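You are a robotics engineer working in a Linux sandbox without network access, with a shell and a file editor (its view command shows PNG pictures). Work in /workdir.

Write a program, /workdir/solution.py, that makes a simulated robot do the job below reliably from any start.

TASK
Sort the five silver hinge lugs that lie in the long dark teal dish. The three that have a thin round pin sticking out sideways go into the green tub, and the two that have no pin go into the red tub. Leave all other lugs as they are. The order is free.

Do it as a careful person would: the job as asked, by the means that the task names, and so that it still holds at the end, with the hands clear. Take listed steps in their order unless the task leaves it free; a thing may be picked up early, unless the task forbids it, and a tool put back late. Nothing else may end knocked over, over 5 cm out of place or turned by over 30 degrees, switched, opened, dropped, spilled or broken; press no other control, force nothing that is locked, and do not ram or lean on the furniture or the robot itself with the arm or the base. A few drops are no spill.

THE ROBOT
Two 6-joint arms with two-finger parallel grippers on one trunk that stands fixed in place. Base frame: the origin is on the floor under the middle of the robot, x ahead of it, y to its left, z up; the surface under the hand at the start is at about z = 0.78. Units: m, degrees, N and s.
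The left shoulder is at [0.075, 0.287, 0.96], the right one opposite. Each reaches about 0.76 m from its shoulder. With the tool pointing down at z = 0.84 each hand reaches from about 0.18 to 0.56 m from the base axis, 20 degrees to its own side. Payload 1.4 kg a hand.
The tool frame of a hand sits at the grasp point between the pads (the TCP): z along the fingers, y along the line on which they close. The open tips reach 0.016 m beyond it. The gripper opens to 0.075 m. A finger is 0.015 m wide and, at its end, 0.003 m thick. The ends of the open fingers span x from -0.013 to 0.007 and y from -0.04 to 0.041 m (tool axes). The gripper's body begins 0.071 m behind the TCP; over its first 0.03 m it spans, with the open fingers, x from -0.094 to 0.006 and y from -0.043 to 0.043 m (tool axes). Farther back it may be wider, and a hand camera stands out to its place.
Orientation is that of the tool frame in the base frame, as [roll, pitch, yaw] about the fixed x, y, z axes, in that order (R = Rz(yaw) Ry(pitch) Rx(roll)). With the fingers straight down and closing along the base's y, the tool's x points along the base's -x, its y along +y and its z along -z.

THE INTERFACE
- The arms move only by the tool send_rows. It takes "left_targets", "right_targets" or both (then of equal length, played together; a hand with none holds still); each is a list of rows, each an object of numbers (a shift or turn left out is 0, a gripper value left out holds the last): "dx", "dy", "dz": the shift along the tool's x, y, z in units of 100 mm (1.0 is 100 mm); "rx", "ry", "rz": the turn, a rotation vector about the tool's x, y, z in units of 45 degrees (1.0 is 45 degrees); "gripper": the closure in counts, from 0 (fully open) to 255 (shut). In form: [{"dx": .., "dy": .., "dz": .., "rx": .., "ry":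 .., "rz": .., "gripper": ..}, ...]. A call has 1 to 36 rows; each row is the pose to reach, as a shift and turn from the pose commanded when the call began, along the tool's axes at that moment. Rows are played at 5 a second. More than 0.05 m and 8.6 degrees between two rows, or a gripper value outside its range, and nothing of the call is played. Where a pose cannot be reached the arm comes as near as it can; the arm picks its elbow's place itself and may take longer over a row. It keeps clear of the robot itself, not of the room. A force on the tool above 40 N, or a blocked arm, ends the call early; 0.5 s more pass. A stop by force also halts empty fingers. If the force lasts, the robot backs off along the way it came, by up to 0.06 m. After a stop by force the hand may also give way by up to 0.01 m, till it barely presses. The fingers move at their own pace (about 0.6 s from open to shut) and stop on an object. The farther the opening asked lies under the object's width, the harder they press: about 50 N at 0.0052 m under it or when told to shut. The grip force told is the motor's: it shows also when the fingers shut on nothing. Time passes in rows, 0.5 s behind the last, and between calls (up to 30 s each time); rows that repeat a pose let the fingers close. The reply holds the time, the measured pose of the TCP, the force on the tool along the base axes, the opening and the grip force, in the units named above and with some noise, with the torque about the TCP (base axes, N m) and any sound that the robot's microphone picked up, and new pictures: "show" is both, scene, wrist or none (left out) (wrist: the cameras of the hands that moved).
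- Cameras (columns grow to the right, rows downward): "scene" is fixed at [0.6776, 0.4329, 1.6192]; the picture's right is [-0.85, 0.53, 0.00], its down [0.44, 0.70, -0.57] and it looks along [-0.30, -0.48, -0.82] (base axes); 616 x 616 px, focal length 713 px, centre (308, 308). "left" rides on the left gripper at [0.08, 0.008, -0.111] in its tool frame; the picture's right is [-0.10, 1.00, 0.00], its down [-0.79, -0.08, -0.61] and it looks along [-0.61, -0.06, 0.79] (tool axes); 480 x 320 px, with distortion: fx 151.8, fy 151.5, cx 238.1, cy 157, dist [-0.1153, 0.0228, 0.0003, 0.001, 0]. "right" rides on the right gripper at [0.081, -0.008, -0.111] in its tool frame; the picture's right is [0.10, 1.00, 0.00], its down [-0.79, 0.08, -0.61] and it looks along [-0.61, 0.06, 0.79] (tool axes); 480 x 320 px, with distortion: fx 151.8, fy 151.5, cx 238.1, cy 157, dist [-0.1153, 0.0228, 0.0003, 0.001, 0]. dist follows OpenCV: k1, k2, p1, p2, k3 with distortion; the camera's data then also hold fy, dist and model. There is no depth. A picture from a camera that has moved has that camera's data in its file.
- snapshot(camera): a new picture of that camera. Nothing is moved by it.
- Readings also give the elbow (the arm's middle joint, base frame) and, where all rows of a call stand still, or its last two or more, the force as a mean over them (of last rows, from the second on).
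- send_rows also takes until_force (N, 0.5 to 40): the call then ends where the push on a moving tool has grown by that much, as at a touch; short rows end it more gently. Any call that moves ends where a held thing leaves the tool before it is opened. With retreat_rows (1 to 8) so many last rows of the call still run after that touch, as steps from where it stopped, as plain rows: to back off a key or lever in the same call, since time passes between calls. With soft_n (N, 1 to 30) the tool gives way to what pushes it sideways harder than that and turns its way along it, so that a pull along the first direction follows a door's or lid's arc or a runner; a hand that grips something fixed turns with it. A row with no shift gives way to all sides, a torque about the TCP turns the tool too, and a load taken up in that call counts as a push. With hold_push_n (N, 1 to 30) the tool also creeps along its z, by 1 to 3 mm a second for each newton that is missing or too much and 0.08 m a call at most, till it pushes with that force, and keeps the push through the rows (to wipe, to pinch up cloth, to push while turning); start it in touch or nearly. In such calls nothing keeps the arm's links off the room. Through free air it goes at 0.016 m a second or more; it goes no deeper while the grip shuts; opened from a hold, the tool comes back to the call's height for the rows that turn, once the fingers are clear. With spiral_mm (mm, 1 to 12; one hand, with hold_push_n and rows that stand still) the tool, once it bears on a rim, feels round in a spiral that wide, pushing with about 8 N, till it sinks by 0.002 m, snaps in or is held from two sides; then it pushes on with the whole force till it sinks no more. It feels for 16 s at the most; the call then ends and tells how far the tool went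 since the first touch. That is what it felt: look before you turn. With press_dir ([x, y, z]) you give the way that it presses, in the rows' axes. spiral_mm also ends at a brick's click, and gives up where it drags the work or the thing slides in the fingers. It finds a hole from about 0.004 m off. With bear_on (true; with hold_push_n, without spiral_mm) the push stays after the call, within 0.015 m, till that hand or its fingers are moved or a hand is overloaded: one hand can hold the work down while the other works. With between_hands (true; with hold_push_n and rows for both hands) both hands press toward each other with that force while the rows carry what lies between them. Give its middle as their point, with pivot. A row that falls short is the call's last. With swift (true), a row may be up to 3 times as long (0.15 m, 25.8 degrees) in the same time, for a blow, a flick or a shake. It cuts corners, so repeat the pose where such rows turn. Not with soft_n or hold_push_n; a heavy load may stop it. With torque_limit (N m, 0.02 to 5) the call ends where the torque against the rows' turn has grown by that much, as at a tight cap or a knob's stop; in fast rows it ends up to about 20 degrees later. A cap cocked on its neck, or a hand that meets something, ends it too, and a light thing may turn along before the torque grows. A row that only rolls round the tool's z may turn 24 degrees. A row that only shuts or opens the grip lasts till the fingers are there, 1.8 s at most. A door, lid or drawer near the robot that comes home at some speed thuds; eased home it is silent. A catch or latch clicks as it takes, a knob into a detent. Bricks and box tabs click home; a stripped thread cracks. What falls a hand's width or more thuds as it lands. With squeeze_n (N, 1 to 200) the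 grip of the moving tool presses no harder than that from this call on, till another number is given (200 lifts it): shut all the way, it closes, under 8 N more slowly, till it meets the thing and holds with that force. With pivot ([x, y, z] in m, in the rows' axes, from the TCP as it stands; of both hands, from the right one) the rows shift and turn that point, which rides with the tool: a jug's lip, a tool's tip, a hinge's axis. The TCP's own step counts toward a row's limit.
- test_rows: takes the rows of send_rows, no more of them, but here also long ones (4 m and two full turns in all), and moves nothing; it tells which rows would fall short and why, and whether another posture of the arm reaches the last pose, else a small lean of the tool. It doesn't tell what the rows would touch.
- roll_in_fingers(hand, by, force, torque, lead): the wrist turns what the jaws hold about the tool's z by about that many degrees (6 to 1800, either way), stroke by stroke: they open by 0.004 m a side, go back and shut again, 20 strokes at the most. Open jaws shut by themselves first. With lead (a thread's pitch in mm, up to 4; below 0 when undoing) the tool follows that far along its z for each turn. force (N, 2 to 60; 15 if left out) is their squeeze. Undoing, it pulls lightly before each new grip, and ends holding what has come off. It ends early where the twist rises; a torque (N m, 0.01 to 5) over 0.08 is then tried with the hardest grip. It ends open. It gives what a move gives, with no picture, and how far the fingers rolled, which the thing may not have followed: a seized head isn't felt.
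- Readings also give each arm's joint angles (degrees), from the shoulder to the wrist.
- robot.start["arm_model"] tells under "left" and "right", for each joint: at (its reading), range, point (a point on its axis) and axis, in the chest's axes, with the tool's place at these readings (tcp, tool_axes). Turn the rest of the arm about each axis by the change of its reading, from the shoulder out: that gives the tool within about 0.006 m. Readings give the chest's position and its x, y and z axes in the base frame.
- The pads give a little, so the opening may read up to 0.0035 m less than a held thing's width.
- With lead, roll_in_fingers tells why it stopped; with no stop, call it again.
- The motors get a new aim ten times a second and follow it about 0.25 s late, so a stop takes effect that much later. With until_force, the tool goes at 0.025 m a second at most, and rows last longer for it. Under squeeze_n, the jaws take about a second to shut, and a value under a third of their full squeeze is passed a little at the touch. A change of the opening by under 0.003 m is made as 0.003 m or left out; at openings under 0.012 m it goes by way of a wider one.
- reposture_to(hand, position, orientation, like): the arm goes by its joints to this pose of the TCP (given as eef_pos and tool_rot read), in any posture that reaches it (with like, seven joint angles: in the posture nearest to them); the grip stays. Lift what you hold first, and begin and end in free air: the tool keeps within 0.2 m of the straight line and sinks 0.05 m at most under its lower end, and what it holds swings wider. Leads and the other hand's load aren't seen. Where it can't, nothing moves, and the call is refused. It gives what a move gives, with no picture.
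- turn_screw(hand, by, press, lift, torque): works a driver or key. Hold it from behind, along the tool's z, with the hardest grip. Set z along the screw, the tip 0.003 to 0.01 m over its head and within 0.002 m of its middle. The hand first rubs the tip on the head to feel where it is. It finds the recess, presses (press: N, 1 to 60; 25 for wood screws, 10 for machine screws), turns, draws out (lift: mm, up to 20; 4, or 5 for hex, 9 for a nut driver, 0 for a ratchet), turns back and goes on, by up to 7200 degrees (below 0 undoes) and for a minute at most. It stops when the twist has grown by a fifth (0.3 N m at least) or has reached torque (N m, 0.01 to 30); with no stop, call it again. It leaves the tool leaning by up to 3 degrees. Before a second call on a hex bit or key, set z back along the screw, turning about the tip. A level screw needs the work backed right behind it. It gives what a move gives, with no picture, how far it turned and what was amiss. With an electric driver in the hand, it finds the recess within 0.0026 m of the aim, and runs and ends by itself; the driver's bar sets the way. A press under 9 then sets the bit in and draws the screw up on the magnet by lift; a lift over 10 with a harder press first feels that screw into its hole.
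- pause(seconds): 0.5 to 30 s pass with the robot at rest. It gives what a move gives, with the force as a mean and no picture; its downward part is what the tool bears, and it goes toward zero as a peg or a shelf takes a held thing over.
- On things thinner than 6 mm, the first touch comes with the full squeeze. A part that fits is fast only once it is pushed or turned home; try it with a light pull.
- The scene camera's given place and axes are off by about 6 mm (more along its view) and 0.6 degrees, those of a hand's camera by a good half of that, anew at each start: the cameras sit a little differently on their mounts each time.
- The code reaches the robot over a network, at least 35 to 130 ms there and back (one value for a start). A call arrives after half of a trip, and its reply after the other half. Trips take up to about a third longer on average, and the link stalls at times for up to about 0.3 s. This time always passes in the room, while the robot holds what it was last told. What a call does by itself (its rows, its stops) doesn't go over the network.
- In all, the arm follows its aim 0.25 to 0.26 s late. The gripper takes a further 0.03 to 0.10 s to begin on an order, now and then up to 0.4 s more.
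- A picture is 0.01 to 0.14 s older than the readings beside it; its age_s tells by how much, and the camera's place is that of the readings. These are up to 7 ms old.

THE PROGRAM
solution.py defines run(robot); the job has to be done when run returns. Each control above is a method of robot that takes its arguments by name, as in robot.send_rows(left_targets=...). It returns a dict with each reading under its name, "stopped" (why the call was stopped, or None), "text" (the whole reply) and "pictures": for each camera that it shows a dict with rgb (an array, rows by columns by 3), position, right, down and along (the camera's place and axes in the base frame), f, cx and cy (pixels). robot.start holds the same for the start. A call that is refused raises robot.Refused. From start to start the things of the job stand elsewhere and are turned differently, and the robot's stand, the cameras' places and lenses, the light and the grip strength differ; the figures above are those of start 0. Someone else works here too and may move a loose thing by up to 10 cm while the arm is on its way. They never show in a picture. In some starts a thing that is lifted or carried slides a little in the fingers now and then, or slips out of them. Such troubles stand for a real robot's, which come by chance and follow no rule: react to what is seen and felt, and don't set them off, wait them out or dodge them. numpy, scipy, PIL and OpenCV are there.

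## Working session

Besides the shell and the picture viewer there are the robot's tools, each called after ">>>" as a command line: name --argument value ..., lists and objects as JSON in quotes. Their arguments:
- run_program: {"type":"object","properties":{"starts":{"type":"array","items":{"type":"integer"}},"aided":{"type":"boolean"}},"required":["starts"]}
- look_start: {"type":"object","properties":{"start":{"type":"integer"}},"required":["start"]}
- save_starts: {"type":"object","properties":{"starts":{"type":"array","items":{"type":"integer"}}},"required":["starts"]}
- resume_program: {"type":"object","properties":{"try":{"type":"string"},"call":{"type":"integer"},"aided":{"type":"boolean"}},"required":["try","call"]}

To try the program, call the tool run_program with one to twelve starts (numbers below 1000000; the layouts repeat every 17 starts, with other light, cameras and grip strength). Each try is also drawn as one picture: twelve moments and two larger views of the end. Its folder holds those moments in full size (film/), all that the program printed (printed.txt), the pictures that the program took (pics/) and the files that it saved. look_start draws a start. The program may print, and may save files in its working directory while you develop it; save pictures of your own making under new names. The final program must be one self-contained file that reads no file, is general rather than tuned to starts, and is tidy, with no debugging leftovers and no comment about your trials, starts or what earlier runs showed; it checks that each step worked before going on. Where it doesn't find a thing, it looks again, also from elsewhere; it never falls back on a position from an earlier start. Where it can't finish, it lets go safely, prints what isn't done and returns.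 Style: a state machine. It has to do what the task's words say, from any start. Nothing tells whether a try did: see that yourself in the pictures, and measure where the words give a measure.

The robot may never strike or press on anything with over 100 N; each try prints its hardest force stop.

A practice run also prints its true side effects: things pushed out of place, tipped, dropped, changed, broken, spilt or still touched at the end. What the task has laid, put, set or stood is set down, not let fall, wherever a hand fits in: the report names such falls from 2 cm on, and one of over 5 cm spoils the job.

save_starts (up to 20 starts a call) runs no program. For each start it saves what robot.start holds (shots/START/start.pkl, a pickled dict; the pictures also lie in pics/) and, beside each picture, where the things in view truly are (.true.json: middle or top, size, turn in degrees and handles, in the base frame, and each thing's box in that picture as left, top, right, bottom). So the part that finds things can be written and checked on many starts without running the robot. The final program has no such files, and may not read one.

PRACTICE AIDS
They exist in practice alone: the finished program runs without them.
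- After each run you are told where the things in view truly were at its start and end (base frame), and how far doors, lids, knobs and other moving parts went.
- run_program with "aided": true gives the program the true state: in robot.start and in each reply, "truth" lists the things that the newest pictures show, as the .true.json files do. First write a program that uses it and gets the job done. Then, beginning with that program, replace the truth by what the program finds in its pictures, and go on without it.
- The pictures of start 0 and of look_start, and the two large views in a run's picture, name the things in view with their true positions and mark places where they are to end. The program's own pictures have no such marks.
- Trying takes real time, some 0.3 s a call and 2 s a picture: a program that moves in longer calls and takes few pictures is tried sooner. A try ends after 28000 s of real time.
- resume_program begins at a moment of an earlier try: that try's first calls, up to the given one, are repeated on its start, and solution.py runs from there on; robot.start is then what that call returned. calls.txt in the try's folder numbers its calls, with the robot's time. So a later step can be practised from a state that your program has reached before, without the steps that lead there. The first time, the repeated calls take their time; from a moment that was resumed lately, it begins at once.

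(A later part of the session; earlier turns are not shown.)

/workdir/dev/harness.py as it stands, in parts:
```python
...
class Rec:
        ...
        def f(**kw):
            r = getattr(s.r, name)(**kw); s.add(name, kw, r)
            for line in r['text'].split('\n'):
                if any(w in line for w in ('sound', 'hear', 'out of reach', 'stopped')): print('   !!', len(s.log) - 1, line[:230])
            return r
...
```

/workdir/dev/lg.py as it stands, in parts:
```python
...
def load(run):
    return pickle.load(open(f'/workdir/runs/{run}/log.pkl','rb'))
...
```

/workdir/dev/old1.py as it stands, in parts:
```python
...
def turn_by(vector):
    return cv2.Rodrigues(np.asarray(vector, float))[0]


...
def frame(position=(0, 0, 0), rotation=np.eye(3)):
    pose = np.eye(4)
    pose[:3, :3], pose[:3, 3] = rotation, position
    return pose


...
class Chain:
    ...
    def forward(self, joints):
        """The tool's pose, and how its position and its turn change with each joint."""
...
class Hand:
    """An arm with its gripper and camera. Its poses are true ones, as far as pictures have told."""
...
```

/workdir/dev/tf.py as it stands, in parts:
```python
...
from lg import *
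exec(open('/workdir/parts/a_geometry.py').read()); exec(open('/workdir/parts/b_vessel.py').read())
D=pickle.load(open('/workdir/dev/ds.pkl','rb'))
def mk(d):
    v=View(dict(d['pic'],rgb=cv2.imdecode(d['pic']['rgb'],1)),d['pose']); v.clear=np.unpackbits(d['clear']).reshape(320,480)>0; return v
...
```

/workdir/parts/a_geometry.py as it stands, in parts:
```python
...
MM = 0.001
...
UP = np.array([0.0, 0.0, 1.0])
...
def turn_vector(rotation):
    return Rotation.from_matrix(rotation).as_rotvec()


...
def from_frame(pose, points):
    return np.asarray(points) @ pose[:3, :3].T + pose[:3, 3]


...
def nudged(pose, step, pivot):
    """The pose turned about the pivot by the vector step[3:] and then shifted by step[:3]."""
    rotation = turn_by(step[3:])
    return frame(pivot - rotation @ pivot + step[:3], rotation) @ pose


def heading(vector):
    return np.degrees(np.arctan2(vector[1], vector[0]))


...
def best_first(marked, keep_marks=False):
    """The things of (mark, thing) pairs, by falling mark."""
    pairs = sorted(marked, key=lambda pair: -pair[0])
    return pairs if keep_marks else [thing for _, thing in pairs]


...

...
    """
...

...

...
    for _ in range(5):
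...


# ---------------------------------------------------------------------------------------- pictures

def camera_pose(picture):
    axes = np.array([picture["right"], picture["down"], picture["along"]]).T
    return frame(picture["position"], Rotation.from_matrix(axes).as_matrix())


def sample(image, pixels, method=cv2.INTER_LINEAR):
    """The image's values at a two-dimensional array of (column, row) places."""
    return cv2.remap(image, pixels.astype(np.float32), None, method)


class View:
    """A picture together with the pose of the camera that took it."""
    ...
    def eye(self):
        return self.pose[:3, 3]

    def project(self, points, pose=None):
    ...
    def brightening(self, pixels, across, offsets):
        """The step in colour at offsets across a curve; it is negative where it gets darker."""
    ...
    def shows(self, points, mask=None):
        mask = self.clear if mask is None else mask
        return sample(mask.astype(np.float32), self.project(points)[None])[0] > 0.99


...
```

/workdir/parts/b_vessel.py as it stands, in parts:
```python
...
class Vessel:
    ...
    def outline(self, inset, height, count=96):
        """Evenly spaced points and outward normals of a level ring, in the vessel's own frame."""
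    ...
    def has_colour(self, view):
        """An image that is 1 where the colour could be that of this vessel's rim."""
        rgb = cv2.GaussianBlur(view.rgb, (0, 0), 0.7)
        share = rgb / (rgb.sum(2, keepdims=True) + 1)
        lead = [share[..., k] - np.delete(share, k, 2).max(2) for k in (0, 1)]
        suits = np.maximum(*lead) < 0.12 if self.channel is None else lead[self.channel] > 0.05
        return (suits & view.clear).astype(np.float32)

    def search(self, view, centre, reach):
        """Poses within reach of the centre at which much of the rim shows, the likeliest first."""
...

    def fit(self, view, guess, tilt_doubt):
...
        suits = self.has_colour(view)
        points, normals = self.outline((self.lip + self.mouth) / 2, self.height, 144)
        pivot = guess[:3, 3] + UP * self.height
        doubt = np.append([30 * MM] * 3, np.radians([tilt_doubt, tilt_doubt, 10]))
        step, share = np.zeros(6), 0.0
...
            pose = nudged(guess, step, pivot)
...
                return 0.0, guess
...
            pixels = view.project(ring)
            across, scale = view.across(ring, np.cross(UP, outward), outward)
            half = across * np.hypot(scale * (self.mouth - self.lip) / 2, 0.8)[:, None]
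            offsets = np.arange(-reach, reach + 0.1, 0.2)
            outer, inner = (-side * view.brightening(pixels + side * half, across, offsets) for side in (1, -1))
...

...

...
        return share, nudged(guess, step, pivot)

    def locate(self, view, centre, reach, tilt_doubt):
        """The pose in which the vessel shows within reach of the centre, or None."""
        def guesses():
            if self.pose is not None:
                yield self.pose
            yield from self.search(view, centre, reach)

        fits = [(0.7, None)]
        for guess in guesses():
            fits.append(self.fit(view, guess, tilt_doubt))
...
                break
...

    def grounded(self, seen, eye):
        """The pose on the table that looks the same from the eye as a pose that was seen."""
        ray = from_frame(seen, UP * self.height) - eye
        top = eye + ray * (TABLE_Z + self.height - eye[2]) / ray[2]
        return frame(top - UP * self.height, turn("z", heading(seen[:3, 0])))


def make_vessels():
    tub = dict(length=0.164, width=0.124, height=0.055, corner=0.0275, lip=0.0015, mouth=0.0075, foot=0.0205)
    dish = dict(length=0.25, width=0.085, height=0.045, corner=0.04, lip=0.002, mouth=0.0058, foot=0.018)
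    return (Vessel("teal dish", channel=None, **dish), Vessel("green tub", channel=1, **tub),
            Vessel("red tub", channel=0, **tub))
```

```bash
cd /workdir && export OMP_NUM_THREADS=1 OPENBLAS_NUM_THREADS=1 && python3 - <<'EOF'
p='/workdir/parts/b_vessel.py'; s=open(p).read()
a=s.index('    def fit(self'); b=s.index('    def grounded')
s=s[:a]+'''    def fit(self, view, guess, tilt_doubt):
        """Refine a pose in all six degrees of freedom. Gives the share of the rim that fits, and the pose."""
        suits = self.has_colour(view)
        points, normals = self.outline((self.lip + self.mouth) / 2, self.height, 144)
        pivot = guess[:3, 3] + UP * self.height
        doubt = np.append([30 * MM] * 3, np.radians([tilt_doubt, tilt_doubt, 10]))
        step, share = np.zeros(6), 0.0
        for reach in (20, 14, 10, 7, 4, 4):
            pose = nudged(guess, step, pivot)
            visible = view.shows(from_frame(pose, points))
            if visible.mean() < 0.2:
                return 0.0, guess
            ring, outward = from_frame(pose, points[visible]), normals[visible] @ pose[:3, :3].T
            pixels = view.project(ring)
            across, scale = view.across(ring, np.cross(UP, outward), outward)
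            half = across * np.hypot(scale * (self.mouth - self.lip) / 2, 0.8)[:, None]
            offsets = np.arange(-reach, reach + 0.1, 0.2)
            outer, inner = (-side * view.brightening(pixels + side * half, across, offsets) for side in (1, -1))
            # The rim is brighter than what lies outside it, and mostly than what lies inside it, too.
            outer, inner = np.sqrt(np.clip(outer, 0, 30)), np.sqrt(np.clip(inner, 0, 30) + np.clip(-inner, 0, 3))
            strength = outer * (inner + 1) * sample(suits, pixels[:, None] + offsets[:, None] * across[:, None])

            def shifts(trial):
                return ((view.project(from_frame(nudged(guess, trial, pivot), points[visible])) - pixels) * across).sum(1)

            step, agree = fit_to_profiles(shifts, offsets, strength, step, doubt)
            share = (agree & (strength.max(1) > 4)).sum() / max(visible.sum(), 0.45 * len(points))
        return share, nudged(guess, step, pivot)

    def locate(self, view, centre, reach, tilt_doubt):
        """The pose in which the vessel shows within reach of the centre, or None."""
        def guesses():
            if self.pose is not None:
                yield self.pose
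            yield from self.search(view, centre, reach)

        fits = [(0.7, None)]
        for guess in guesses():
            fits.append(self.fit(view, guess, tilt_doubt))
            if fits[-1][0] > 0.92:
                break
        self.share = max(f[0] for f in fits[1:])  # DEBUG
        return best_first(fits)[0]

'''+s[b:]
open(p,'w').write(s)
p='/workdir/parts/a_geometry.py'; s=open(p).read()
a=s.index('def robust_fit'); b=s.index('# ---------------------------------------------------------------------------------------- pictures')
s=s[:a]+'''def fit_to_profiles(shifts, offsets, strength, start, doubt):
    """Values, each within about its doubt of zero, that shift the points of a curve onto an edge.

    Each point has a profile of the edge's strength at the offsets. Small random groups of points
    propose values, and the best proposal is polished. Also tells which points lie on their peaks.
    """
    slopes = np.array([shifts(start + e) for e in np.diag(doubt / 1000)]).T * 1000
    peaks = offsets[strength.argmax(1)]

    def solve(weights):
        weighted = slopes.T * weights[..., None, :]
        return np.linalg.solve(weighted @ slopes + np.eye(len(doubt)), (weighted @ peaks - start / doubt)[..., None])[..., 0]

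    groups = np.random.default_rng(0).random((300, len(peaks))) < 9 / len(peaks)
    proposals = np.vstack([0 * start, solve(4 * groups)])
    support = sum(np.interp(shift, offsets, profile, 0, 0) for shift, profile in zip(slopes @ proposals.T, strength))
    change = proposals[support.argmax()]
    for _ in range(5):
        change = solve(1 / (0.5 + (slopes @ change - peaks) ** 2) ** 1.5)
    return start + change * doubt, np.abs(slopes @ change - peaks) < 1


'''+s[b:]
open(p,'w').write(s)
EOF
python3 dev/tf.py p
```

```text
   PERT 005_start0 11 0.95 0.99 0.96 [ 66.  -16.8 -27.7]
   PERT 005_start0 18 0.93 0.96 0.65 [-0.3 -2.1 -0.1]
005_start0 67 set_down green tub 0.83 old 0.74 vis 0.52
005_start0 146 grasp teal dish 0.82 old 0.64 vis 0.38
   PERT 005_start0 146 0.79 0.82 0.38 [-1.1 37.7  1.3]
006_start1 55 grasp teal dish 0.85 old 0.86 vis 0.86
   PERT 006_start1 96 0.97 0.89 0.83 [ 71.5  -3.1 -17.8]
   PERT 006_start1 122 0.98 0.98 0.71 [ 1.  1. -1.]
   PERT 006_start2 15 0.98 0.85 0.81 [ 48.5  11.2 -10.2]
   PERT 006_start2 82 0.9 0.94 0.96 [-192.8 -115.9   80.1]
   PERT 006_start2 141 0.86 0.87 0.69 [-2.1 -1.5  0.6]
   PERT 006_start2 149 0.86 0.86 0.4 [ 0.1  1.1 -1.1]
   PERT 006_start2 176 0.95 0.98 0.91 [ 90.7  30.2 -12.2]
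   PERT 006_start2 181 0.89 0.95 0.77 [110.7   2.9 -15.2]
   PERT 006_start2 189 0.94 0.94 0.43 [-0.2 -1.2  1.3]
006_start3 18 grasp teal dish 0.8 old 0.82 vis 0.81
   PERT 006_start3 174 0.95 1.0 0.52 [ 1.9  2.  -4.4]
   PERT 006_start4 11 0.9 0.86 0.97 [156.7 -13.5 -72.2]
   PERT 006_start4 26 0.98 0.92 0.97 [105.4 -32.  -44.8]
   PERT 006_start4 41 0.94 0.94 0.9 [-36.   -1.6  20.6]
   PERT 006_start5 14 0.99 0.92 0.78 [-7.   1.5  4.9]
006_start5 54 grasp teal dish 0.83 old 0.84 vis 0.83
   PERT 006_start5 54 0.89 0.83 0.83 [ 69.8  -2.8 -19.9]
006_start5 74 survey teal dish 0.8 old 0.6 vis 0.36
   PERT 006_start5 74 0.79 0.8 0.36 [ 0.6  0.  -1.3]
   PERT 006_start6 11 0.92 0.92 0.95 [ 67.4 -21.1 -26.3]
006_start6 46 grasp teal dish 0.84 old 0.87 vis 0.86
006_start6 157 grasp teal dish 0.82 old 0.65 vis 0.39
   PERT 006_start6 157 0.85 0.82 0.39 [ -0.8 -27.7   1.1]
[0.7965 0.8719 0.9391 0.9831] 0.3248715702042704
```

```bash
cd /workdir && export OMP_NUM_THREADS=1 OPENBLAS_NUM_THREADS=1 && python3 - <<'EOF'
p='/workdir/parts/a_geometry.py'; s=open(p).read()
s=s.replace('''    support = sum(np.interp(shift, offsets, profile, 0, 0) for shift, profile in zip(slopes @ proposals.T, strength))
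    change = proposals[support.argmax()]
''','''    support = sum(np.interp(shift, offsets, profile, 0, 0) / (profile.max() + 1)
                  for shift, profile in zip(slopes @ proposals.T, strength))
    change = proposals[np.argmax(support - ((start / doubt + proposals) ** 2).sum(1))]
''')
open(p,'w').write(s)
EOF
python3 dev/tf.py p; cat > dev/ov.py <<'EOF'
from tf import *
V=make_vessels(); ims=[]
for a in sys.argv[1:]:
    r,c=a.split(':'); d=[d for d in D if d['run'].endswith('start'+r) and d['call']==int(c)][0]
    v=mk(d); q=V[d['vessel']]; s=d['seen2']; F=3
    im=cv2.resize((255*(v.rgb[:,:,::-1]/255)**.7).astype(np.uint8),None,fx=F,fy=F,interpolation=cv2.INTER_CUBIC)
    for ins,h in((q.lip,q.height),(q.mouth,q.height),(q.foot,.004)):
        for p in v.project(from_frame(s,q.outline(ins,h)[0])): cv2.circle(im,tuple(np.rint((p+.5)*F-.5).astype(int).tolist()),1,(0,255,255),-1)
    ims.append(im[150:700,200:1200])
cv2.imwrite('/workdir/dev/z.png',np.vstack([np.hstack(ims[i:i+2]) for i in range(0,len(ims),2)]))
EOF
cd dev; python3 ov.py 3:18 5:54 1:55 1:141
```

```text
   PERT 005_start0 18 0.9 0.9 0.7 [ 1.2  0.2 -0.5]
005_start0 67 set_down green tub 0.83 old 0.74 vis 0.52
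   PERT 005_start0 138 0.98 0.98 0.55 [ 0.3  1.4 -0.9]
005_start0 146 grasp teal dish 0.82 old 0.64 vis 0.36
   PERT 005_start0 146 0.8 0.82 0.36 [-1.1 35.9  1.3]
006_start1 55 grasp teal dish 0.85 old 0.86 vis 0.86
   PERT 006_start1 122 0.98 0.98 0.71 [ 1.   0.9 -1. ]
   PERT 006_start2 87 0.96 0.92 0.69 [ 8.4 19.7 -3.3]
006_start2 141 set_down red tub 0.83 old 0.67 vis 0.64
   PERT 006_start2 141 0.85 0.83 0.64 [20.3 33.  -3.4]
   PERT 006_start2 149 0.86 0.86 0.4 [ 0.1  0.8 -0.9]
   PERT 006_start2 181 0.89 0.93 0.77 [ 7.7  4.6 -1.2]
   PERT 006_start2 197 0.96 0.96 0.43 [-0.3  1.8 -0.5]
006_start3 18 grasp teal dish 0.8 old 0.82 vis 0.81
   PERT 006_start3 37 0.98 0.99 0.71 [ 0.9 -0.9 -0.9]
006_start5 54 grasp teal dish 0.84 old 0.84 vis 0.83
006_start5 74 survey teal dish 0.79 old 0.6 vis 0.35
006_start6 46 grasp teal dish 0.84 old 0.87 vis 0.86
   PERT 006_start6 151 0.93 1.0 0.48 [ -0.6 -18.7   0.4]
006_start6 157 grasp teal dish 0.82 old 0.65 vis 0.38
   PERT 006_start6 157 0.39 0.82 0.38 None
[0.787  0.8642 0.9328 0.9843] 0.3161109548519092
```

View /workdir/dev/z.png

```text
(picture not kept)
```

```bash
cd /workdir/dev && export OMP_NUM_THREADS=1 OPENBLAS_NUM_THREADS=1 && cat tr.py && cat > tv.py <<'EOF'
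import sys,time,json; sys.path.insert(0,'/workdir/dev')
from lg import *
import os; os.chdir('/workdir')
exec(open('/workdir/parts/a_geometry.py').read()); exec(open('/workdir/parts/b_vessel.py').read())
NM={'teal dish':'dish','green tub':'good tub','red tub':'scrap tub'}
E=[]
for f in sorted(glob.glob('shots/*/start.pkl')):
    st=pickle.load(open(f,'rb')); p=st['pictures']['scene']; v=View(p,camera_pose(p))
    T=json.load(open(glob.glob(os.path.dirname(f)+'/pics/*scene*.true.json')[0])); T=T['things'] if isinstance(T,dict) else T
    for q in make_vessels():
        t=[t for t in T if NM[q.name] in t['name']]
        s=q.locate(v,(.5,0),.36,.6)
        if s is None or not t: print(f,q.name,q.share,bool(t)); continue
        g=q.grounded(s,v.eye); e=np.linalg.norm(g[:2,3]-t[0]['centre'][:2])*1e3; a=(heading(g[:3,0])-t[0]['yaw']+90)%180-90; E.append((q.share,e,abs(a)))
        if e>25 or abs(a)>3 or q.share<.8: print(f,q.name,E[-1])
print(np.percentile(E,[0,10,50,90,100],axis=0))
EOF
time python3 tv.py & cat > he.py <<'EOF'
from tf import *
last=None
for d in D:
    if d['seen2'] is None or d['run'][-1] not in sys.argv[1] or d['state'] in ('grasp','set_down'): continue
    cam=d['true'][d['vessel']]@np.linalg.inv(d['seen2'])@d['pose']; tool=cam@np.linalg.inv(d['mount']); r=d['reading']
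    e=np.linalg.inv(r)@tool
    print(d['run'][-1],d['call'],d['state'][:4],d['side'][0],d['vessel'],np.delete(d['joints'],2).round(0),'base',((tool-r)[:3,3]*1e3).round(0),np.degrees(turn_vector(tool[:3,:3]@r[:3,:3].T)).round(1),'tool',(e[:3,3]*1e3).round(0),np.degrees(turn_vector(e[:3,:3])).round(1))
EOF
python3 he.py 135 > /tmp/he.txt; wait; cat /tmp/he.txt
```

```text
import json,pickle,numpy as np
def truth(i):
    T={}
    for c in ['scene','left','right']:
        for t in json.load(open(f'/workdir/shots/{i}/pics/000_{c}.true.json'))['things']:
            k=(t['name'],tuple(t['centre']))
            T.setdefault(k,dict(t,cams=[]))['cams'].append(c)
    return sorted(T.values(),key=lambda t:(t['name'],t['centre'][1]))
if __name__=='__main__':
  for i in range(17):
    d=pickle.load(open(f'shots/{i}/start.pkl','rb'))
    print(i,d['pictures']['scene']['position'],d['pictures']['scene']['f'],d['left_eef_pos'],d['right_eef_pos'],d['chest position'],d['pictures']['left']['f'])
    for t in truth(i): print('   ',t['name'],t['centre'],t['size'],t['yaw'],t['tilt'],t['foot_top_z'],''.join(c[0] for c in t['cams']))
shots/12/start.pkl teal dish (np.float64(0.7361111111111112), np.float64(17.632759510388397), np.float64(0.4274595100535521))
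shots/14/start.pkl teal dish (np.float64(0.7986111111111112), np.float64(12.760323751942007), np.float64(1.1233676635832097))
shots/19/start.pkl green tub (np.float64(0.7986111111111112), np.float64(5.324179936750414), np.float64(0.44248199872811256))
shots/21/start.pkl teal dish 0.6944444444444444 True
shots/23/start.pkl teal dish (np.float64(0.75), np.float64(7.940365980322222), np.float64(0.19749175884486192))
shots/32/start.pkl teal dish (np.float64(0.7638888888888888), np.float64(14.03155263180214), np.float64(0.586191959811913))
shots/4/start.pkl teal dish (np.float64(0.7569444444444444), np.float64(18.180209667818477), np.float64(0.2118916155768602))
[[ 0.7361  0.704   0.0018]
 [ 0.8319  5.1961  0.0732]
 [ 0.9653  9.5726  0.3342]
 [ 1.     17.4025  0.8797]
 [ 1.     24.1661  1.7069]]
1 6 surv l 0 [48. 51. 48. 61. 92.  5.] base [ 6. 17. -5.] [ 2.2  4.3 -1.1] tool [ 8. 17.  2.] [1.5 4.7 0.6]
1 8 surv l 0 [41. 49. 54. 55. 90. -1.] base [ 2.  9. -8.] [ 2.9  2.5 -1.6] tool [7. 7. 6.] [0.2 3.8 1.7]
1 11 appr l 0 [ 40.  24. 101.  37. 113.  36.] base [-0.  9. -6.] [ 1.7  2.8 -1.3] tool [3. 8. 6.] [-0.7  2.6  2.3]
1 29 carr l 1 [24. 43. 67. 44. 98. 20.] base [-1.  7. -4.] [ 0.6  3.1 -1.7] tool [3. 7. 2.] [0.3 3.1 1.6]
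1 42 surv l 0 [49. 59. 37. 72. 92.  8.] base [ 2. 13. -8.] [ 2.  0. -1.] tool [ 8. 11.  6.] [-1.2  1.3  1.3]
1 44 surv l 0 [39. 56. 39. 68. 86. -3.] base [ 1.  8. -6.] [ 2.5  2.6 -1.4] tool [6. 7. 4.] [0.3 3.6 1.1]
1 47 appr l 0 [ 44.  37.  80.  49. 105.  43.] base [ 2. 14. -7.] [ 1.3  2.4 -1.6] tool [ 1. 14.  8.] [-0.7  2.3  2. ]
1 73 carr l 1 [26. 41. 68. 53. 98. 26.] base [-3.  7. -1.] [ 0.6  3.3 -1.7] tool [ 2.  7. -0.] [-0.1  3.3  1.7]
1 87 surv l 0 [49. 58. 38. 72. 91.  8.] base [ 3. 13. -8.] [ 2.   0.4 -1.1] tool [ 8. 12.  6.] [-1.   1.7  1.3]
1 89 surv l 0 [38. 55. 39. 68. 85. -3.] base [ 0.  8. -6.] [ 2.6  2.5 -1.3] tool [7. 6. 4.] [0.1 3.7 1.2]
1 92 appr l 0 [ 51.  56.  47.  65. 107.  50.] base [ 4. 13. -8.] [ 2.4  2.6 -0.7] tool [-1. 13. 10.] [-2.   2.6  1.6]
1 106 carr l 1 [ 21.  49.  55.  50.  81. -20.] base [ 0.  9. -3.] [ 0.   2.5 -1.2] tool [7. 6. 0.] [2.1 1.8 0.3]
1 120 surv r 0 [38. 49. 52. 59. 89. -3.] base [  5. -15.  -5.] [-3.6  4.   0.2] tool [  8. -15.   3.] [-0.   5.4 -0.2]
1 122 surv r 0 [48. 58. 40. 69. 90.  8.] base [  5. -18.  -1.] [-4.1  2.3  0.8] tool [  8. -16.  -1.] [ 1.4  4.4 -1. ]
1 125 appr r 0 [ 40.  31.  90.  40. 103.  40.] base [  1. -12.  -4.] [-3.6  2.4  0.8] tool [ -0. -12.   4.] [ 3.2  2.3 -2.1]
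1 141 carr r 2 [18. 57. 40. 63. 94. 21.] base [-14.  -9. -15.] [-2.9  6.1  0.9] tool [ 18. -10.   9.] [ 2.8  6.  -1.5]
3 6 surv l 0 [48. 59. 38. 75. 91.  6.] base [ 4. 13. -2.] [ 2.8 -0.2 -1.2] tool [ 6. 13.  1.] [-2.   1.8  1.5]
3 8 surv l 0 [38. 58. 35. 69. 84. -3.] base [ 0. 12. -5.] [ 3.   2.1 -1.6] tool [ 9. 10.  1.] [-0.3  3.7  1.5]
3 11 appr l 0 [ 43.  34.  84.  45. 104.  42.] base [ 2. 14. -4.] [ 2.7  2.1 -1.8] tool [-1. 14.  5.] [-1.9  2.   2.6]
3 23 carr l 1 [19. 47. 59. 55. 94. 21.] base [-3.  7. -2.] [ 1.8  3.  -1.8] tool [4. 7. 1.] [-1.2  3.   2.2]
3 37 surv l 0 [49. 60. 36. 71. 90.  7.] base [ 4. 18. -2.] [ 2.5  1.8 -1.6] tool [ 9. 17. -1.] [-0.4  3.   1.6]
3 39 surv l 0 [40. 50. 53. 54. 88. -1.] base [ 2. 13. -6.] [ 3.1  2.5 -1.5] tool [ 8. 11.  3.] [-0.1  3.9  1.6]
3 42 appr l 0 [ 38.  22. 104.  34. 112.  34.] base [ 1. 11. -4.] [ 3.   2.5 -1.5] tool [ 2. 10.  5.] [-1.8  2.3  3. ]
3 61 carr l 1 [ 19.  54.  47.  61.  70. -39.] base [-5.  8. -8.] [ 1.   3.7 -1.5] tool [12.  0.  3.] [ 3.1  2.7 -0. ]
3 73 surv l 0 [51. 60. 35. 74. 93.  8.] base [ 3. 13. -6.] [ 3.5 -0.1 -1.2] tool [ 8. 11.  5.] [-2.4  2.3  1.7]
3 75 surv l 0 [38. 55. 40. 66. 85. -2.] base [ 1. 13. -4.] [ 2.7  2.6 -1.5] tool [ 9. 11.  1.] [0.1 3.8 1.2]
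3 78 appr l 0 [ 50.  50.  56.  58. 105.  48.] base [ 5. 14. -5.] [ 3.9  1.9 -1. ] tool [-2. 14.  6.] [-3.3  1.9  2.3]
3 90 carr l 1 [ 15.  51.  50.  62. 101.  43.] base [-5.  5. -2.] [ 1.5  3.2 -1.7] tool [2. 7. 1.] [-2.1  2.1  2.4]
3 105 surv r 0 [40. 59. 38. 75. 90. -3.] base [ 3. -8. -4.] [-3.1  2.2  0.5] tool [ 4. -8.  3.] [ 0.6  3.7 -0.7]
3 107 surv r 0 [45. 47. 53. 53. 83.  2.] base [  4. -13.  -9.] [-2.6  2.   1.3] tool [  9. -12.   4.] [-0.1  3.4 -0.9]
3 110 appr r 0 [ 48.  46.  64.  56. 104.  48.] base [  4. -12.  -7.] [-2.7  1.5  0.8] tool [ -2. -12.   7.] [ 2.3  1.4 -1.6]
3 124 carr r 2 [17. 55. 44. 63. 94. 18.] base [-2. -5. -1.] [-0.4  2.2  0.9] tool [ 2. -5.  0.] [ 0.2  2.2 -0.9]
3 135 surv r 0 [40. 59. 36. 74. 90. -2.] base [ 3. -8. -5.] [-2.9  2.8  0.8] tool [ 5. -8.  4.] [ 0.2  4.  -0.9]
3 137 surv r 0 [49. 61. 32. 75. 90.  6.] base [  5. -16.  -3.] [-2.   3.8  1.4] tool [  8. -15.   1.] [-1.4  4.1 -1.1]
3 140 appr r 0 [ 40.  30.  91.  43. 103.  41.] base [  0. -10.  -6.] [-1.8  2.1  1.5] tool [  1. -10.   5.] [ 1.3  2.  -2. ]
3 156 carr r 2 [ 11.  51.  50.  73.  73. -68.] base [-1. -4.  1.] [0.2 2.4 0.3] tool [ 3.  1. -2.] [-2.4  0.2  0.4]
3 170 surv r 0 [42. 49. 50. 60. 92. -1.] base [  2. -11.  -5.] [-2.3  2.   1.1] tool [  7. -10.   3.] [-0.1  3.  -1.3]
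3 172 surv r 0 [49. 49. 53. 56. 92.  6.] base [  4. -16.  -6.] [-1.7  3.1  2. ] tool [ 10. -14.   3.] [-1.5  3.4 -1.6]
3 174 surv r 2 [ 9. 53. 41. 51. 88. -2.] base [-6. -2. -0.] [-1.8  1.1  0. ] tool [ 5. -1. -3.] [ 1.3  1.5 -0.9]
3 176 surv r 2 [19. 53. 44. 49. 92.  5.] base [-3. -3. -6.] [-1.4  1.   1.1] tool [ 6. -3.  3.] [ 0.3  1.3 -1.5]
3 179 surv l 1 [24. 55. 36. 55. 91.  8.] base [-10.  11. -24.] [ 4.   4.  -0.5] tool [23.  9. 13.] [-2.2  4.9  1.7]
3 181 surv l 1 [14. 54. 40. 50. 88.  1.] base [-5.  4. -8.] [ 3.2  2.7 -0.1] tool [9. 3. 3.] [-1.9  3.4  1.4]
5 6 surv l 0 [40. 58. 35. 67. 92.  5.] base [-1.  4.  2.] [-2.   1.1  3. ] tool [ 2.  3. -3.] [ 1.1 -0.2 -3.6]
5 8 surv l 0 [31. 54. 45. 61. 89. -8.] base [-4. -2. -0.] [-1.1 -0.2  2.9] tool [ 2. -4. -0.] [-0.4 -0.7 -3. ]
5 11 appr l 0 [ 29.  26. 100.  36. 108.  21.] base [-2. -0. -1.] [-2.5 -1.1  2.4] tool [ 2. -1.  0.] [ 1.2 -0.9 -3.3]
5 24 carr l 1 [ 6. 56. 44. 56. 92. -2.] base [-1. -0.  4.] [-2.6 -0.9  2.4] tool [-0. -0. -4.] [ 1.3 -1.2 -3.2]
5 36 surv l 0 [39. 58. 36. 67. 92.  1.] base [-2.  4.  1.] [-2.2  0.4  2.9] tool [ 4.  2. -3.] [ 0.9 -1.  -3.4]
5 38 surv l 0 [31. 57. 39. 65. 89. -8.] base [-2.  2.  0.] [-1.5  0.5  3.1] tool [ 2. -0. -1.] [ 0.4 -0.4 -3.5]
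5 41 appr l 0 [ 36.  41.  73.  56. 105.  30.] base [-2.  2. -2.] [-2.  -1.2  3.1] tool [2. 2. 1.] [ 1.  -0.9 -3.7]
5 59 carr l 1 [  8.  55.  43.  70. 102.  40.] base [-0. -1.  4.] [-2.  -1.1  2.8] tool [-1. -0. -4.] [ 1.4  0.3 -3.3]
5 74 surv l 0 [40. 45. 57. 46. 94.  1.] base [-4.  2.  1.] [-1.3  0.2  3.2] tool [ 2. -1. -3.] [-0.8 -0.4 -3.3]
5 76 surv l 0 [31. 54. 43. 62. 91. -7.] base [-4.  0.  2.] [-1.6 -0.6  2.9] tool [ 3. -2. -3.] [-0.2 -1.3 -3.1]
5 79 appr l 0 [ 42.  52.  56.  60. 101.  37.] base [-0.  0. -3.] [-1.2 -0.6  3.7] tool [1. 0. 3.] [ 0.  -0.6 -3.8]
5 84 surv l 1 [12. 56. 38. 54. 93.  0.] base [-4. -1.  3.] [-2.2 -1.1  2.1] tool [ 1. -2. -5.] [ 0.5 -1.4 -2.8]
5 86 surv l 1 [ 3. 57. 35. 56. 88. -7.] base [-3.  2.  5.] [-2.8 -1.2  2.1] tool [-0.  1. -6.] [ 1.  -1.5 -3.2]
5 88 surv l 0 [36. 55. 41. 64. 93.  1.] base [-3.  4.  1.] [-2.2  0.2  2.9] tool [ 4.  1. -2.] [ 0.8 -1.  -3.4]
5 90 surv l 0 [31. 57. 37. 66. 90. -8.] base [-4.  0.  2.] [-1.6 -0.6  2.9] tool [ 2. -2. -3.] [-0.2 -1.3 -3.1]
5 93 appr l 0 [ 42.  52.  57.  60. 101.  38.] base [-0.  0. -3.] [-1.2 -0.5  3.6] tool [1. 0. 3.] [ 0.1 -0.5 -3.8]
5 99 surv l 1 [11. 55. 38. 54. 92.  0.] base [-4. -2.  4.] [-2.2 -0.8  1.9] tool [ 1. -2. -5.] [ 0.7 -1.1 -2.8]
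5 101 surv l 1 [ 3. 57. 35. 56. 89. -7.] base [-3.  1.  5.] [-2.8 -1.1  2.1] tool [-0.  1. -6.] [ 1.  -1.5 -3.2]
5 103 surv l 0 [36. 57. 37. 66. 93.  1.] base [-2.  4.  1.] [-2.1  0.7  3. ] tool [ 3.  2. -2.] [ 0.9 -0.5 -3.5]
5 105 surv l 0 [31. 57. 39. 65. 90. -7.] base [-3.  1.  0.] [-1.2 -0.5  3.3] tool [ 3. -1. -1.] [-0.5 -1.  -3.4]
5 108 appr l 0 [ 42.  52.  54.  61. 102.  38.] base [ 0. -0. -3.] [-1.  -0.5  3.8] tool [ 1. -0.  3.] [-0.2 -0.5 -4. ]
5 114 surv l 1 [11. 55. 38. 54. 93.  0.] base [-4. -1.  4.] [-2.2 -1.   1.9] tool [ 1. -2. -5.] [ 0.6 -1.3 -2.7]
5 116 surv l 1 [ 3. 57. 34. 56. 89. -7.] base [-4.  1.  6.] [-2.4 -1.4  2.4] tool [ 0.  0. -7.] [ 0.5 -1.6 -3.2]
5 118 surv l 0 [36. 55. 40. 64. 92.  0.] base [-3.  3.  1.] [-2.   0.1  3. ] tool [ 4.  1. -2.] [ 0.6 -0.9 -3.4]
5 120 surv l 0 [31. 58. 35. 67. 90. -8.] base [-3.  1.  1.] [-1.6 -0.   3. ] tool [ 2. -1. -2.] [ 0.2 -0.9 -3.3]
5 123 appr l 0 [ 42.  52.  55.  61. 101.  38.] base [-0.  0. -3.] [-1.2 -0.4  3.7] tool [ 1. -0.  3.] [ 0.1 -0.4 -3.9]
real	0m43.212s
user	0m43.051s
sys	0m1.259s
```

```bash
cd /workdir/dev && export OMP_NUM_THREADS=1 OPENBLAS_NUM_THREADS=1 && cat > fr.py <<'EOF'
from lg import *
from old1 import *
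class Fake:
    def __init__(s,L): s.start=L[0][2]
def ik(ch,goal,q):
    for _ in range(8):
        p,a,b=ch.forward(q); m=np.r_[goal[:3,3]-p[:3,3],.2*turn_vector(goal[:3,:3]@p[:3,:3].T)]; J=np.vstack([a,.2*b]); q=q+np.clip(np.linalg.solve(J.T@J+1e-6*np.eye(6),J.T@m),-.2,.2)
    return q
def series(run,side):
    L=load(run); h=Hand(Fake(L),side); C=h.reading; out=[]
    for i,(n,kw,r,st) in enumerate(L):
        rows=kw.get(side+'_targets')
        if not rows: continue
        if r['stopped'] or 'out of reach' in r['text']: break
        w=rows[-1]; C=C@frame(np.array([w['dx'],w['dy'],w['dz']])*.1,turn_by(np.radians(45*np.array([w['rx'],w['ry'],w['rz']])))); h.reply=r
        q0=np.radians(r[side+'_joint angles'])[h.chain.moving]; q=ik(h.chain,h.reading,q0); c=ik(h.chain,C,q)
        out.append((i,st,np.degrees(q),np.degrees(c),np.degrees(q0),len(rows)))
    return out,h
if __name__=='__main__':
    S,h=series(sys.argv[1],sys.argv[2]); print(h.chain.pivots,h.chain.axes,np.degrees(h.chain.limits),np.degrees(h.chain.home),h.chain.tool)
    for a,b in zip(S[:-1],S[1:]):
        if int(sys.argv[3])<=b[0]<int(sys.argv[4]): print(b[0],b[1][:4],b[5],'dc',(b[3]-a[3]).round(1),'dq',(b[2]-a[2]).round(1),'lag',(b[3]-b[2]).round(2))
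    print(np.abs(np.array([s[2]-s[4] for s in S])).max(0))
EOF
python3 fr.py 006_start5 left 2 72
```

```text
[[0.0601 0.3001 0.919 ]
 [0.0781 0.2914 0.9599]
 [0.107  0.2776 1.222 ]
 [0.3309 0.1704 1.2664]
 [0.3665 0.1534 1.1924]
 [0.3308 0.1702 1.1571]] [[ 0.      0.     -1.    ]
 [ 0.4317  0.902   0.    ]
 [ 0.4317  0.902   0.    ]
 [ 0.4317  0.902   0.    ]
 [ 0.902  -0.4317 -0.0002]
 [ 0.0027  0.0053  1.    ]] [[-146.  -86.    4.  -86.    4. -116.]
 [ 171.  116.  173.   86.  176.  116.]] [25.56  6.97 86.64 86.4  89.66 25.39] [[-1.      0.0031 -0.0027  0.2865]
 [ 0.0031  1.     -0.0053  0.1697]
 [ 0.0027 -0.0053 -1.      1.0262]
 [ 0.      0.      0.      1.    ]]
4 surv 17 dc [ 46.9  64.3 -73.9  -0.3   3.   11.5] dq [ 46.6  63.7 -74.6   0.2   2.8  11.4] lag [ 0.21  0.1   1.06 -0.87 -0.04 -0.31]
7 surv 4 dc [ -9.7  -3.9   8.4  -5.2  -3.3 -13.4] dq [ -9.3  -3.6  10.6  -6.7  -3.  -13.5] lag [-0.19 -0.17 -1.14  0.63 -0.32 -0.27]
9 appr 6 dc [ -1.8 -29.6  53.7 -22.1  18.9  29.6] dq [ -1.7 -28.7  51.6 -21.2  18.2  29. ] lag [-0.25 -1.04  0.92 -0.32  0.45  0.32]
10 appr 2 dc [-0.3  0.2  3.1 -3.8  0.5  0.3] dq [-0.2 -0.   3.3 -3.5  0.6  0.4] lag [-0.26 -0.75  0.79 -0.67  0.31  0.21]
12 gras 2 dc [-1.3  1.1 -1.6  0.1 -0.4 -1.3] dq [-1.2  0.  -0.6 -0.2 -0.1 -0.9] lag [-0.32  0.3  -0.19 -0.39 -0.03 -0.18]
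13 gras 5 dc [-0.3  6.   1.  -5.1 -1.  -0.6] dq [-0.3  5.8  0.5 -4.6 -0.5 -0.3] lag [-0.41  0.52  0.31 -0.91 -0.56 -0.5 ]
15 gras 1 dc [ 0.3 -0.3  0.4 -0.1  0.1  0.2] dq [ 0.  -0.1  0.3 -0.3 -0.1  0. ] lag [-0.19  0.37  0.45 -0.69 -0.43 -0.26]
16 gras 1 dc [ 0.2 -0.2  0.4 -0.1  0.1  0.2] dq [ 0.   0.1  0.1 -0.1 -0.  -0. ] lag [-0.03  0.07  0.69 -0.66 -0.32 -0.02]
17 gras 4 dc [-0.   1.4  1.7 -3.4 -0.4 -0.4] dq [ 0.   0.9  2.  -3.4 -0.4 -0.2] lag [-0.1   0.65  0.45 -0.6  -0.31 -0.3 ]
18 gras 3 dc [-0.1  1.5  0.4 -1.5  0.  -0.3] dq [-0.1  1.2  0.8 -1.9 -0.1 -0.3] lag [-0.05  0.97  0.06 -0.13 -0.17 -0.29]
20 gras 1 dc [-0. -0.  0. -0. -0. -0.] dq [ 0.1  0.1 -0.2  0.1 -0.  -0.1] lag [-0.12  0.91  0.26 -0.24 -0.13 -0.16]
21 gras 6 dc [ 0.  -7.4 -7.8 15.2  0.   0. ] dq [-0.2 -5.9 -6.9 14.7 -0.2 -0.3] lag [ 0.1  -0.58 -0.68  0.3   0.07  0.1 ]
22 gras 1 dc [-0.  -0.9 -2.   2.9 -0.  -0. ] dq [ 0.1 -0.7 -2.3  2.9  0.   0. ] lag [ 0.05 -0.83 -0.43  0.38  0.03  0.06]
23 carr 8 dc [-21.5  30.2 -48.6  12.3 -14.9 -20.8] dq [-21.1  29.1 -49.4  13.  -14.6 -20.7] lag [-0.31  0.3   0.37 -0.31 -0.34 -0.14]
25 set_ 1 dc [-0.1 -2.7  4.9 -2.3 -0.  -0.1] dq [-0.  -1.1  4.6 -2.  -0.   0. ] lag [-0.32 -1.24  0.69 -0.58 -0.32 -0.22]
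26 set_ 6 dc [  0.2   1.   10.2 -11.9   0.9   1.2] dq [ -0.1  -0.5  10.4 -12.    0.5   0.6] lag [-0.02  0.24  0.49 -0.5   0.11  0.4 ]
28 set_ 5 dc [ 0.3  2.1  1.  -2.   0.6  1. ] dq [ 0.2  1.7  1.3 -2.2  0.3  0.9] lag [ 0.11  0.67  0.1  -0.29  0.38  0.57]
29 set_ 3 dc [ 0.1  1.   0.5 -1.2  0.3  0.2] dq [ 0.1  0.5  0.9 -1.6  0.   0.2] lag [ 0.17  1.13 -0.31  0.1   0.65  0.49]
30 set_ 1 dc [ 0.1  0.4 -0.4  0.4  0.3 -0.1] dq [ 0.1  0.6 -0.5  0.4  0.6  0.1] lag [ 0.17  0.98 -0.14  0.12  0.35  0.27]
32 set_ 1 dc [-0. -0.  0. -0. -0. -0.] dq [-0.   0.1 -0.1 -0.  -0.  -0. ] lag [ 0.18  0.86 -0.02  0.12  0.35  0.28]
33 set_ 6 dc [  0.   -3.4 -11.8  15.2   0.    0. ] dq [ -0.   -1.8 -11.2  14.9  -0.    0. ] lag [ 0.18 -0.74 -0.63  0.44  0.37  0.27]
34 set_ 2 dc [-0.   0.3 -4.5  4.2 -0.  -0. ] dq [ 0.   0.1 -4.4  4.2  0.   0. ] lag [ 0.16 -0.62 -0.7   0.48  0.36  0.26]
35 surv 13 dc [33.2  3.1 -8.8  8.7 -0.9  0.3] dq [33.2  2.1 -9.4  9.3 -0.5  0.5] lag [ 0.17  0.36 -0.08 -0.05 -0.01  0.1 ]
37 surv 4 dc [-8.8 -1.2  3.  -2.  -3.1 -8.8] dq [-8.5 -0.7  3.4 -2.1 -2.9 -8.4] lag [-0.13 -0.14 -0.45 -0.   -0.25 -0.27]
39 appr 5 dc [  5.5 -16.1  32.6  -6.8  16.1  37.3] dq [  5.1 -15.5  32.3  -7.4  15.6  36.6] lag [ 0.22 -0.73 -0.12  0.58  0.24  0.41]
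40 appr 2 dc [ 0.2  0.   2.6 -2.8  0.2  0.4] dq [ 0.2 -0.   1.7 -1.8  0.1  0.6] lag [ 0.25 -0.7   0.73 -0.45  0.37  0.26]
42 gras 1 dc [-0.9  0.2 -0.4 -0.1 -0.2 -1. ] dq [-0.4 -0.1  0.3 -0.4 -0.  -0.5] lag [-0.32 -0.37  0.06 -0.15  0.24 -0.21]
43 gras 1 dc [-0.5  0.3 -0.4  0.  -0.1 -0.6] dq [-0.6  0.1 -0.1  0.1  0.1 -0.4] lag [-0.26 -0.19 -0.28 -0.22  0.08 -0.38]
44 gras 4 dc [-0.1  4.1  1.8 -4.7 -0.6 -0.6] dq [-0.2  3.3  1.6 -4.7 -0.5 -0.9] lag [-0.19  0.59 -0.05 -0.27 -0.   -0.07]
45 gras 1 dc [ 0.1 -0.6  1.1 -0.4  0.   0.1] dq [ 0.  -0.   0.3 -0.3  0.   0. ] lag [-0.08 -0.02  0.73 -0.4   0.02  0.04]
46 gras 1 dc [ 0.1 -0.5  0.9 -0.4  0.   0.1] dq [ 0.1 -0.1  1.1 -0.3  0.1 -0. ] lag [-0.04 -0.46  0.52 -0.43 -0.02  0.18]
47 gras 1 dc [ 0.1  0.6 -1.1  0.5  0.   0.1] dq [-0.   0.1 -0.3  0.2 -0.  -0. ] lag [ 0.03  0.07 -0.23 -0.2  -0.01  0.25]
49 gras 3 dc [ 0.1  1.1  1.4 -2.6  0.3  0.6] dq [ 0.2  0.6  0.7 -2.5  0.2  0.9] lag [-0.07  0.64  0.49 -0.32  0.08  0.04]
50 gras 1 dc [-0.2 -1.2  2.2 -1.  -0.  -0.2] dq [-0.1 -0.1  2.1 -1.2 -0.  -0.1] lag [-0.11 -0.47  0.58 -0.11  0.07 -0.01]
51 gras 2 dc [ 0.   1.4 -0.7 -0.3  0.1 -0.1] dq [ 0.   0.   0.1 -0.2  0.1  0. ] lag [-0.15  0.9  -0.24 -0.2   0.12 -0.17]
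52 gras 2 dc [-0.   1.4 -0.9 -0.   0.1 -0.2] dq [-0.1  0.5 -0.8  0.4  0.  -0.1] lag [-0.11  1.82 -0.35 -0.66  0.14 -0.25]
53 gras 2 dc [ 0.   0.9 -0.1 -0.4  0.  -0.1] dq [-0.1  0.3 -0.5  0.5 -0.1 -0.1] lag [ 0.02  2.42  0.04 -1.58  0.25 -0.2 ]
55 gras 1 dc [ 0.  0. -0.  0.  0.  0.] dq [ 0.1  0.5 -0.8  0.  -0.2  0. ] lag [-0.08  1.88  0.89 -1.58  0.4  -0.23]
56 gras 5 dc [-0.  -4.9 -8.3 13.2  0.  -0. ] dq [-0.1 -2.1 -7.1 11.4  0.1 -0.1] lag [ 0.03 -0.98 -0.31  0.2   0.34 -0.11]
57 gras 2 dc [ 0.  -0.8 -4.7  5.5  0.   0. ] dq [ 0.  -1.1 -4.3  5.5 -0.1 -0. ] lag [-0.02 -0.65 -0.7   0.18  0.39 -0.07]
58 carr 9 dc [-26.7  13.7 -22.4   5.9  -3.6  11.7] dq [-26.6  12.  -22.3   5.7  -3.1  11.4] lag [-0.1   0.99 -0.86  0.41 -0.1   0.23]
60 set_ 1 dc [-0.2  3.1 -5.9  2.7 -0.  -0.2] dq [-0.1  3.3 -6.2  3.1  0.   0.1] lag [-0.27  0.84 -0.52  0.03 -0.16 -0.06]
61 set_ 7 dc [  0.1  -0.5  16.  -15.6   0.9   1.1] dq [  0.   -0.1  14.2 -14.6   0.4   0.6] lag [-0.18  0.41  1.23 -0.89  0.3   0.42]
63 set_ 1 dc [ 0.  -1.1  2.1 -1.   0.   0. ] dq [-0.  -0.2  2.6 -1.  -0.   0. ] lag [-0.14 -0.54  0.82 -0.85  0.31  0.41]
64 set_ 1 dc [ 0.   1.5 -2.8  1.3  0.   0. ] dq [ 0.   0.7 -2.6  1.1  0.   0.1] lag [-0.12  0.26  0.67 -0.6   0.28  0.4 ]
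65 set_ 3 dc [ 0.4 -0.3  3.1 -2.8  1.1  0.8] dq [ 0.3 -0.4  3.4 -2.9  0.8  0.9] lag [-0.01  0.4   0.4  -0.44  0.52  0.24]
66 set_ 2 dc [ 0.1  0.6  0.8 -1.3  0.2 -0.2] dq [ 0.   0.   0.  -0.2  0.1 -0. ] lag [ 0.09  0.92  1.14 -1.58  0.71  0.08]
67 set_ 2 dc [ 0.1  0.6  0.7 -1.1  0.2 -0.2] dq [ 0.2 -0.2  0.4 -0.5  0.6 -0. ] lag [ 0.    1.63  1.37 -2.24  0.34 -0.04]
68 set_ 2 dc [-0.1  0.7  0.2 -0.6 -0.4 -0.1] dq [-0.1  0.   0.1 -0.1  0.   0. ] lag [-0.01  2.33  1.51 -2.8  -0.04 -0.2 ]
70 set_ 1 dc [ 0.  0. -0.  0.  0.  0.] dq [-0.  -0.   0.1 -0.3  0.  -0.2] lag [-0.    2.35  1.44 -2.5  -0.07 -0.05]
71 set_ 5 dc [ -0.   -3.1 -10.5  13.6   0.   -0. ] dq [ 0.   0.  -8.5 11.   0.   0. ] lag [-0.01 -0.73 -0.58  0.03 -0.09 -0.07]
[0.0767 0.1834 0.353  0.2965 0.1103 0.1121]
```

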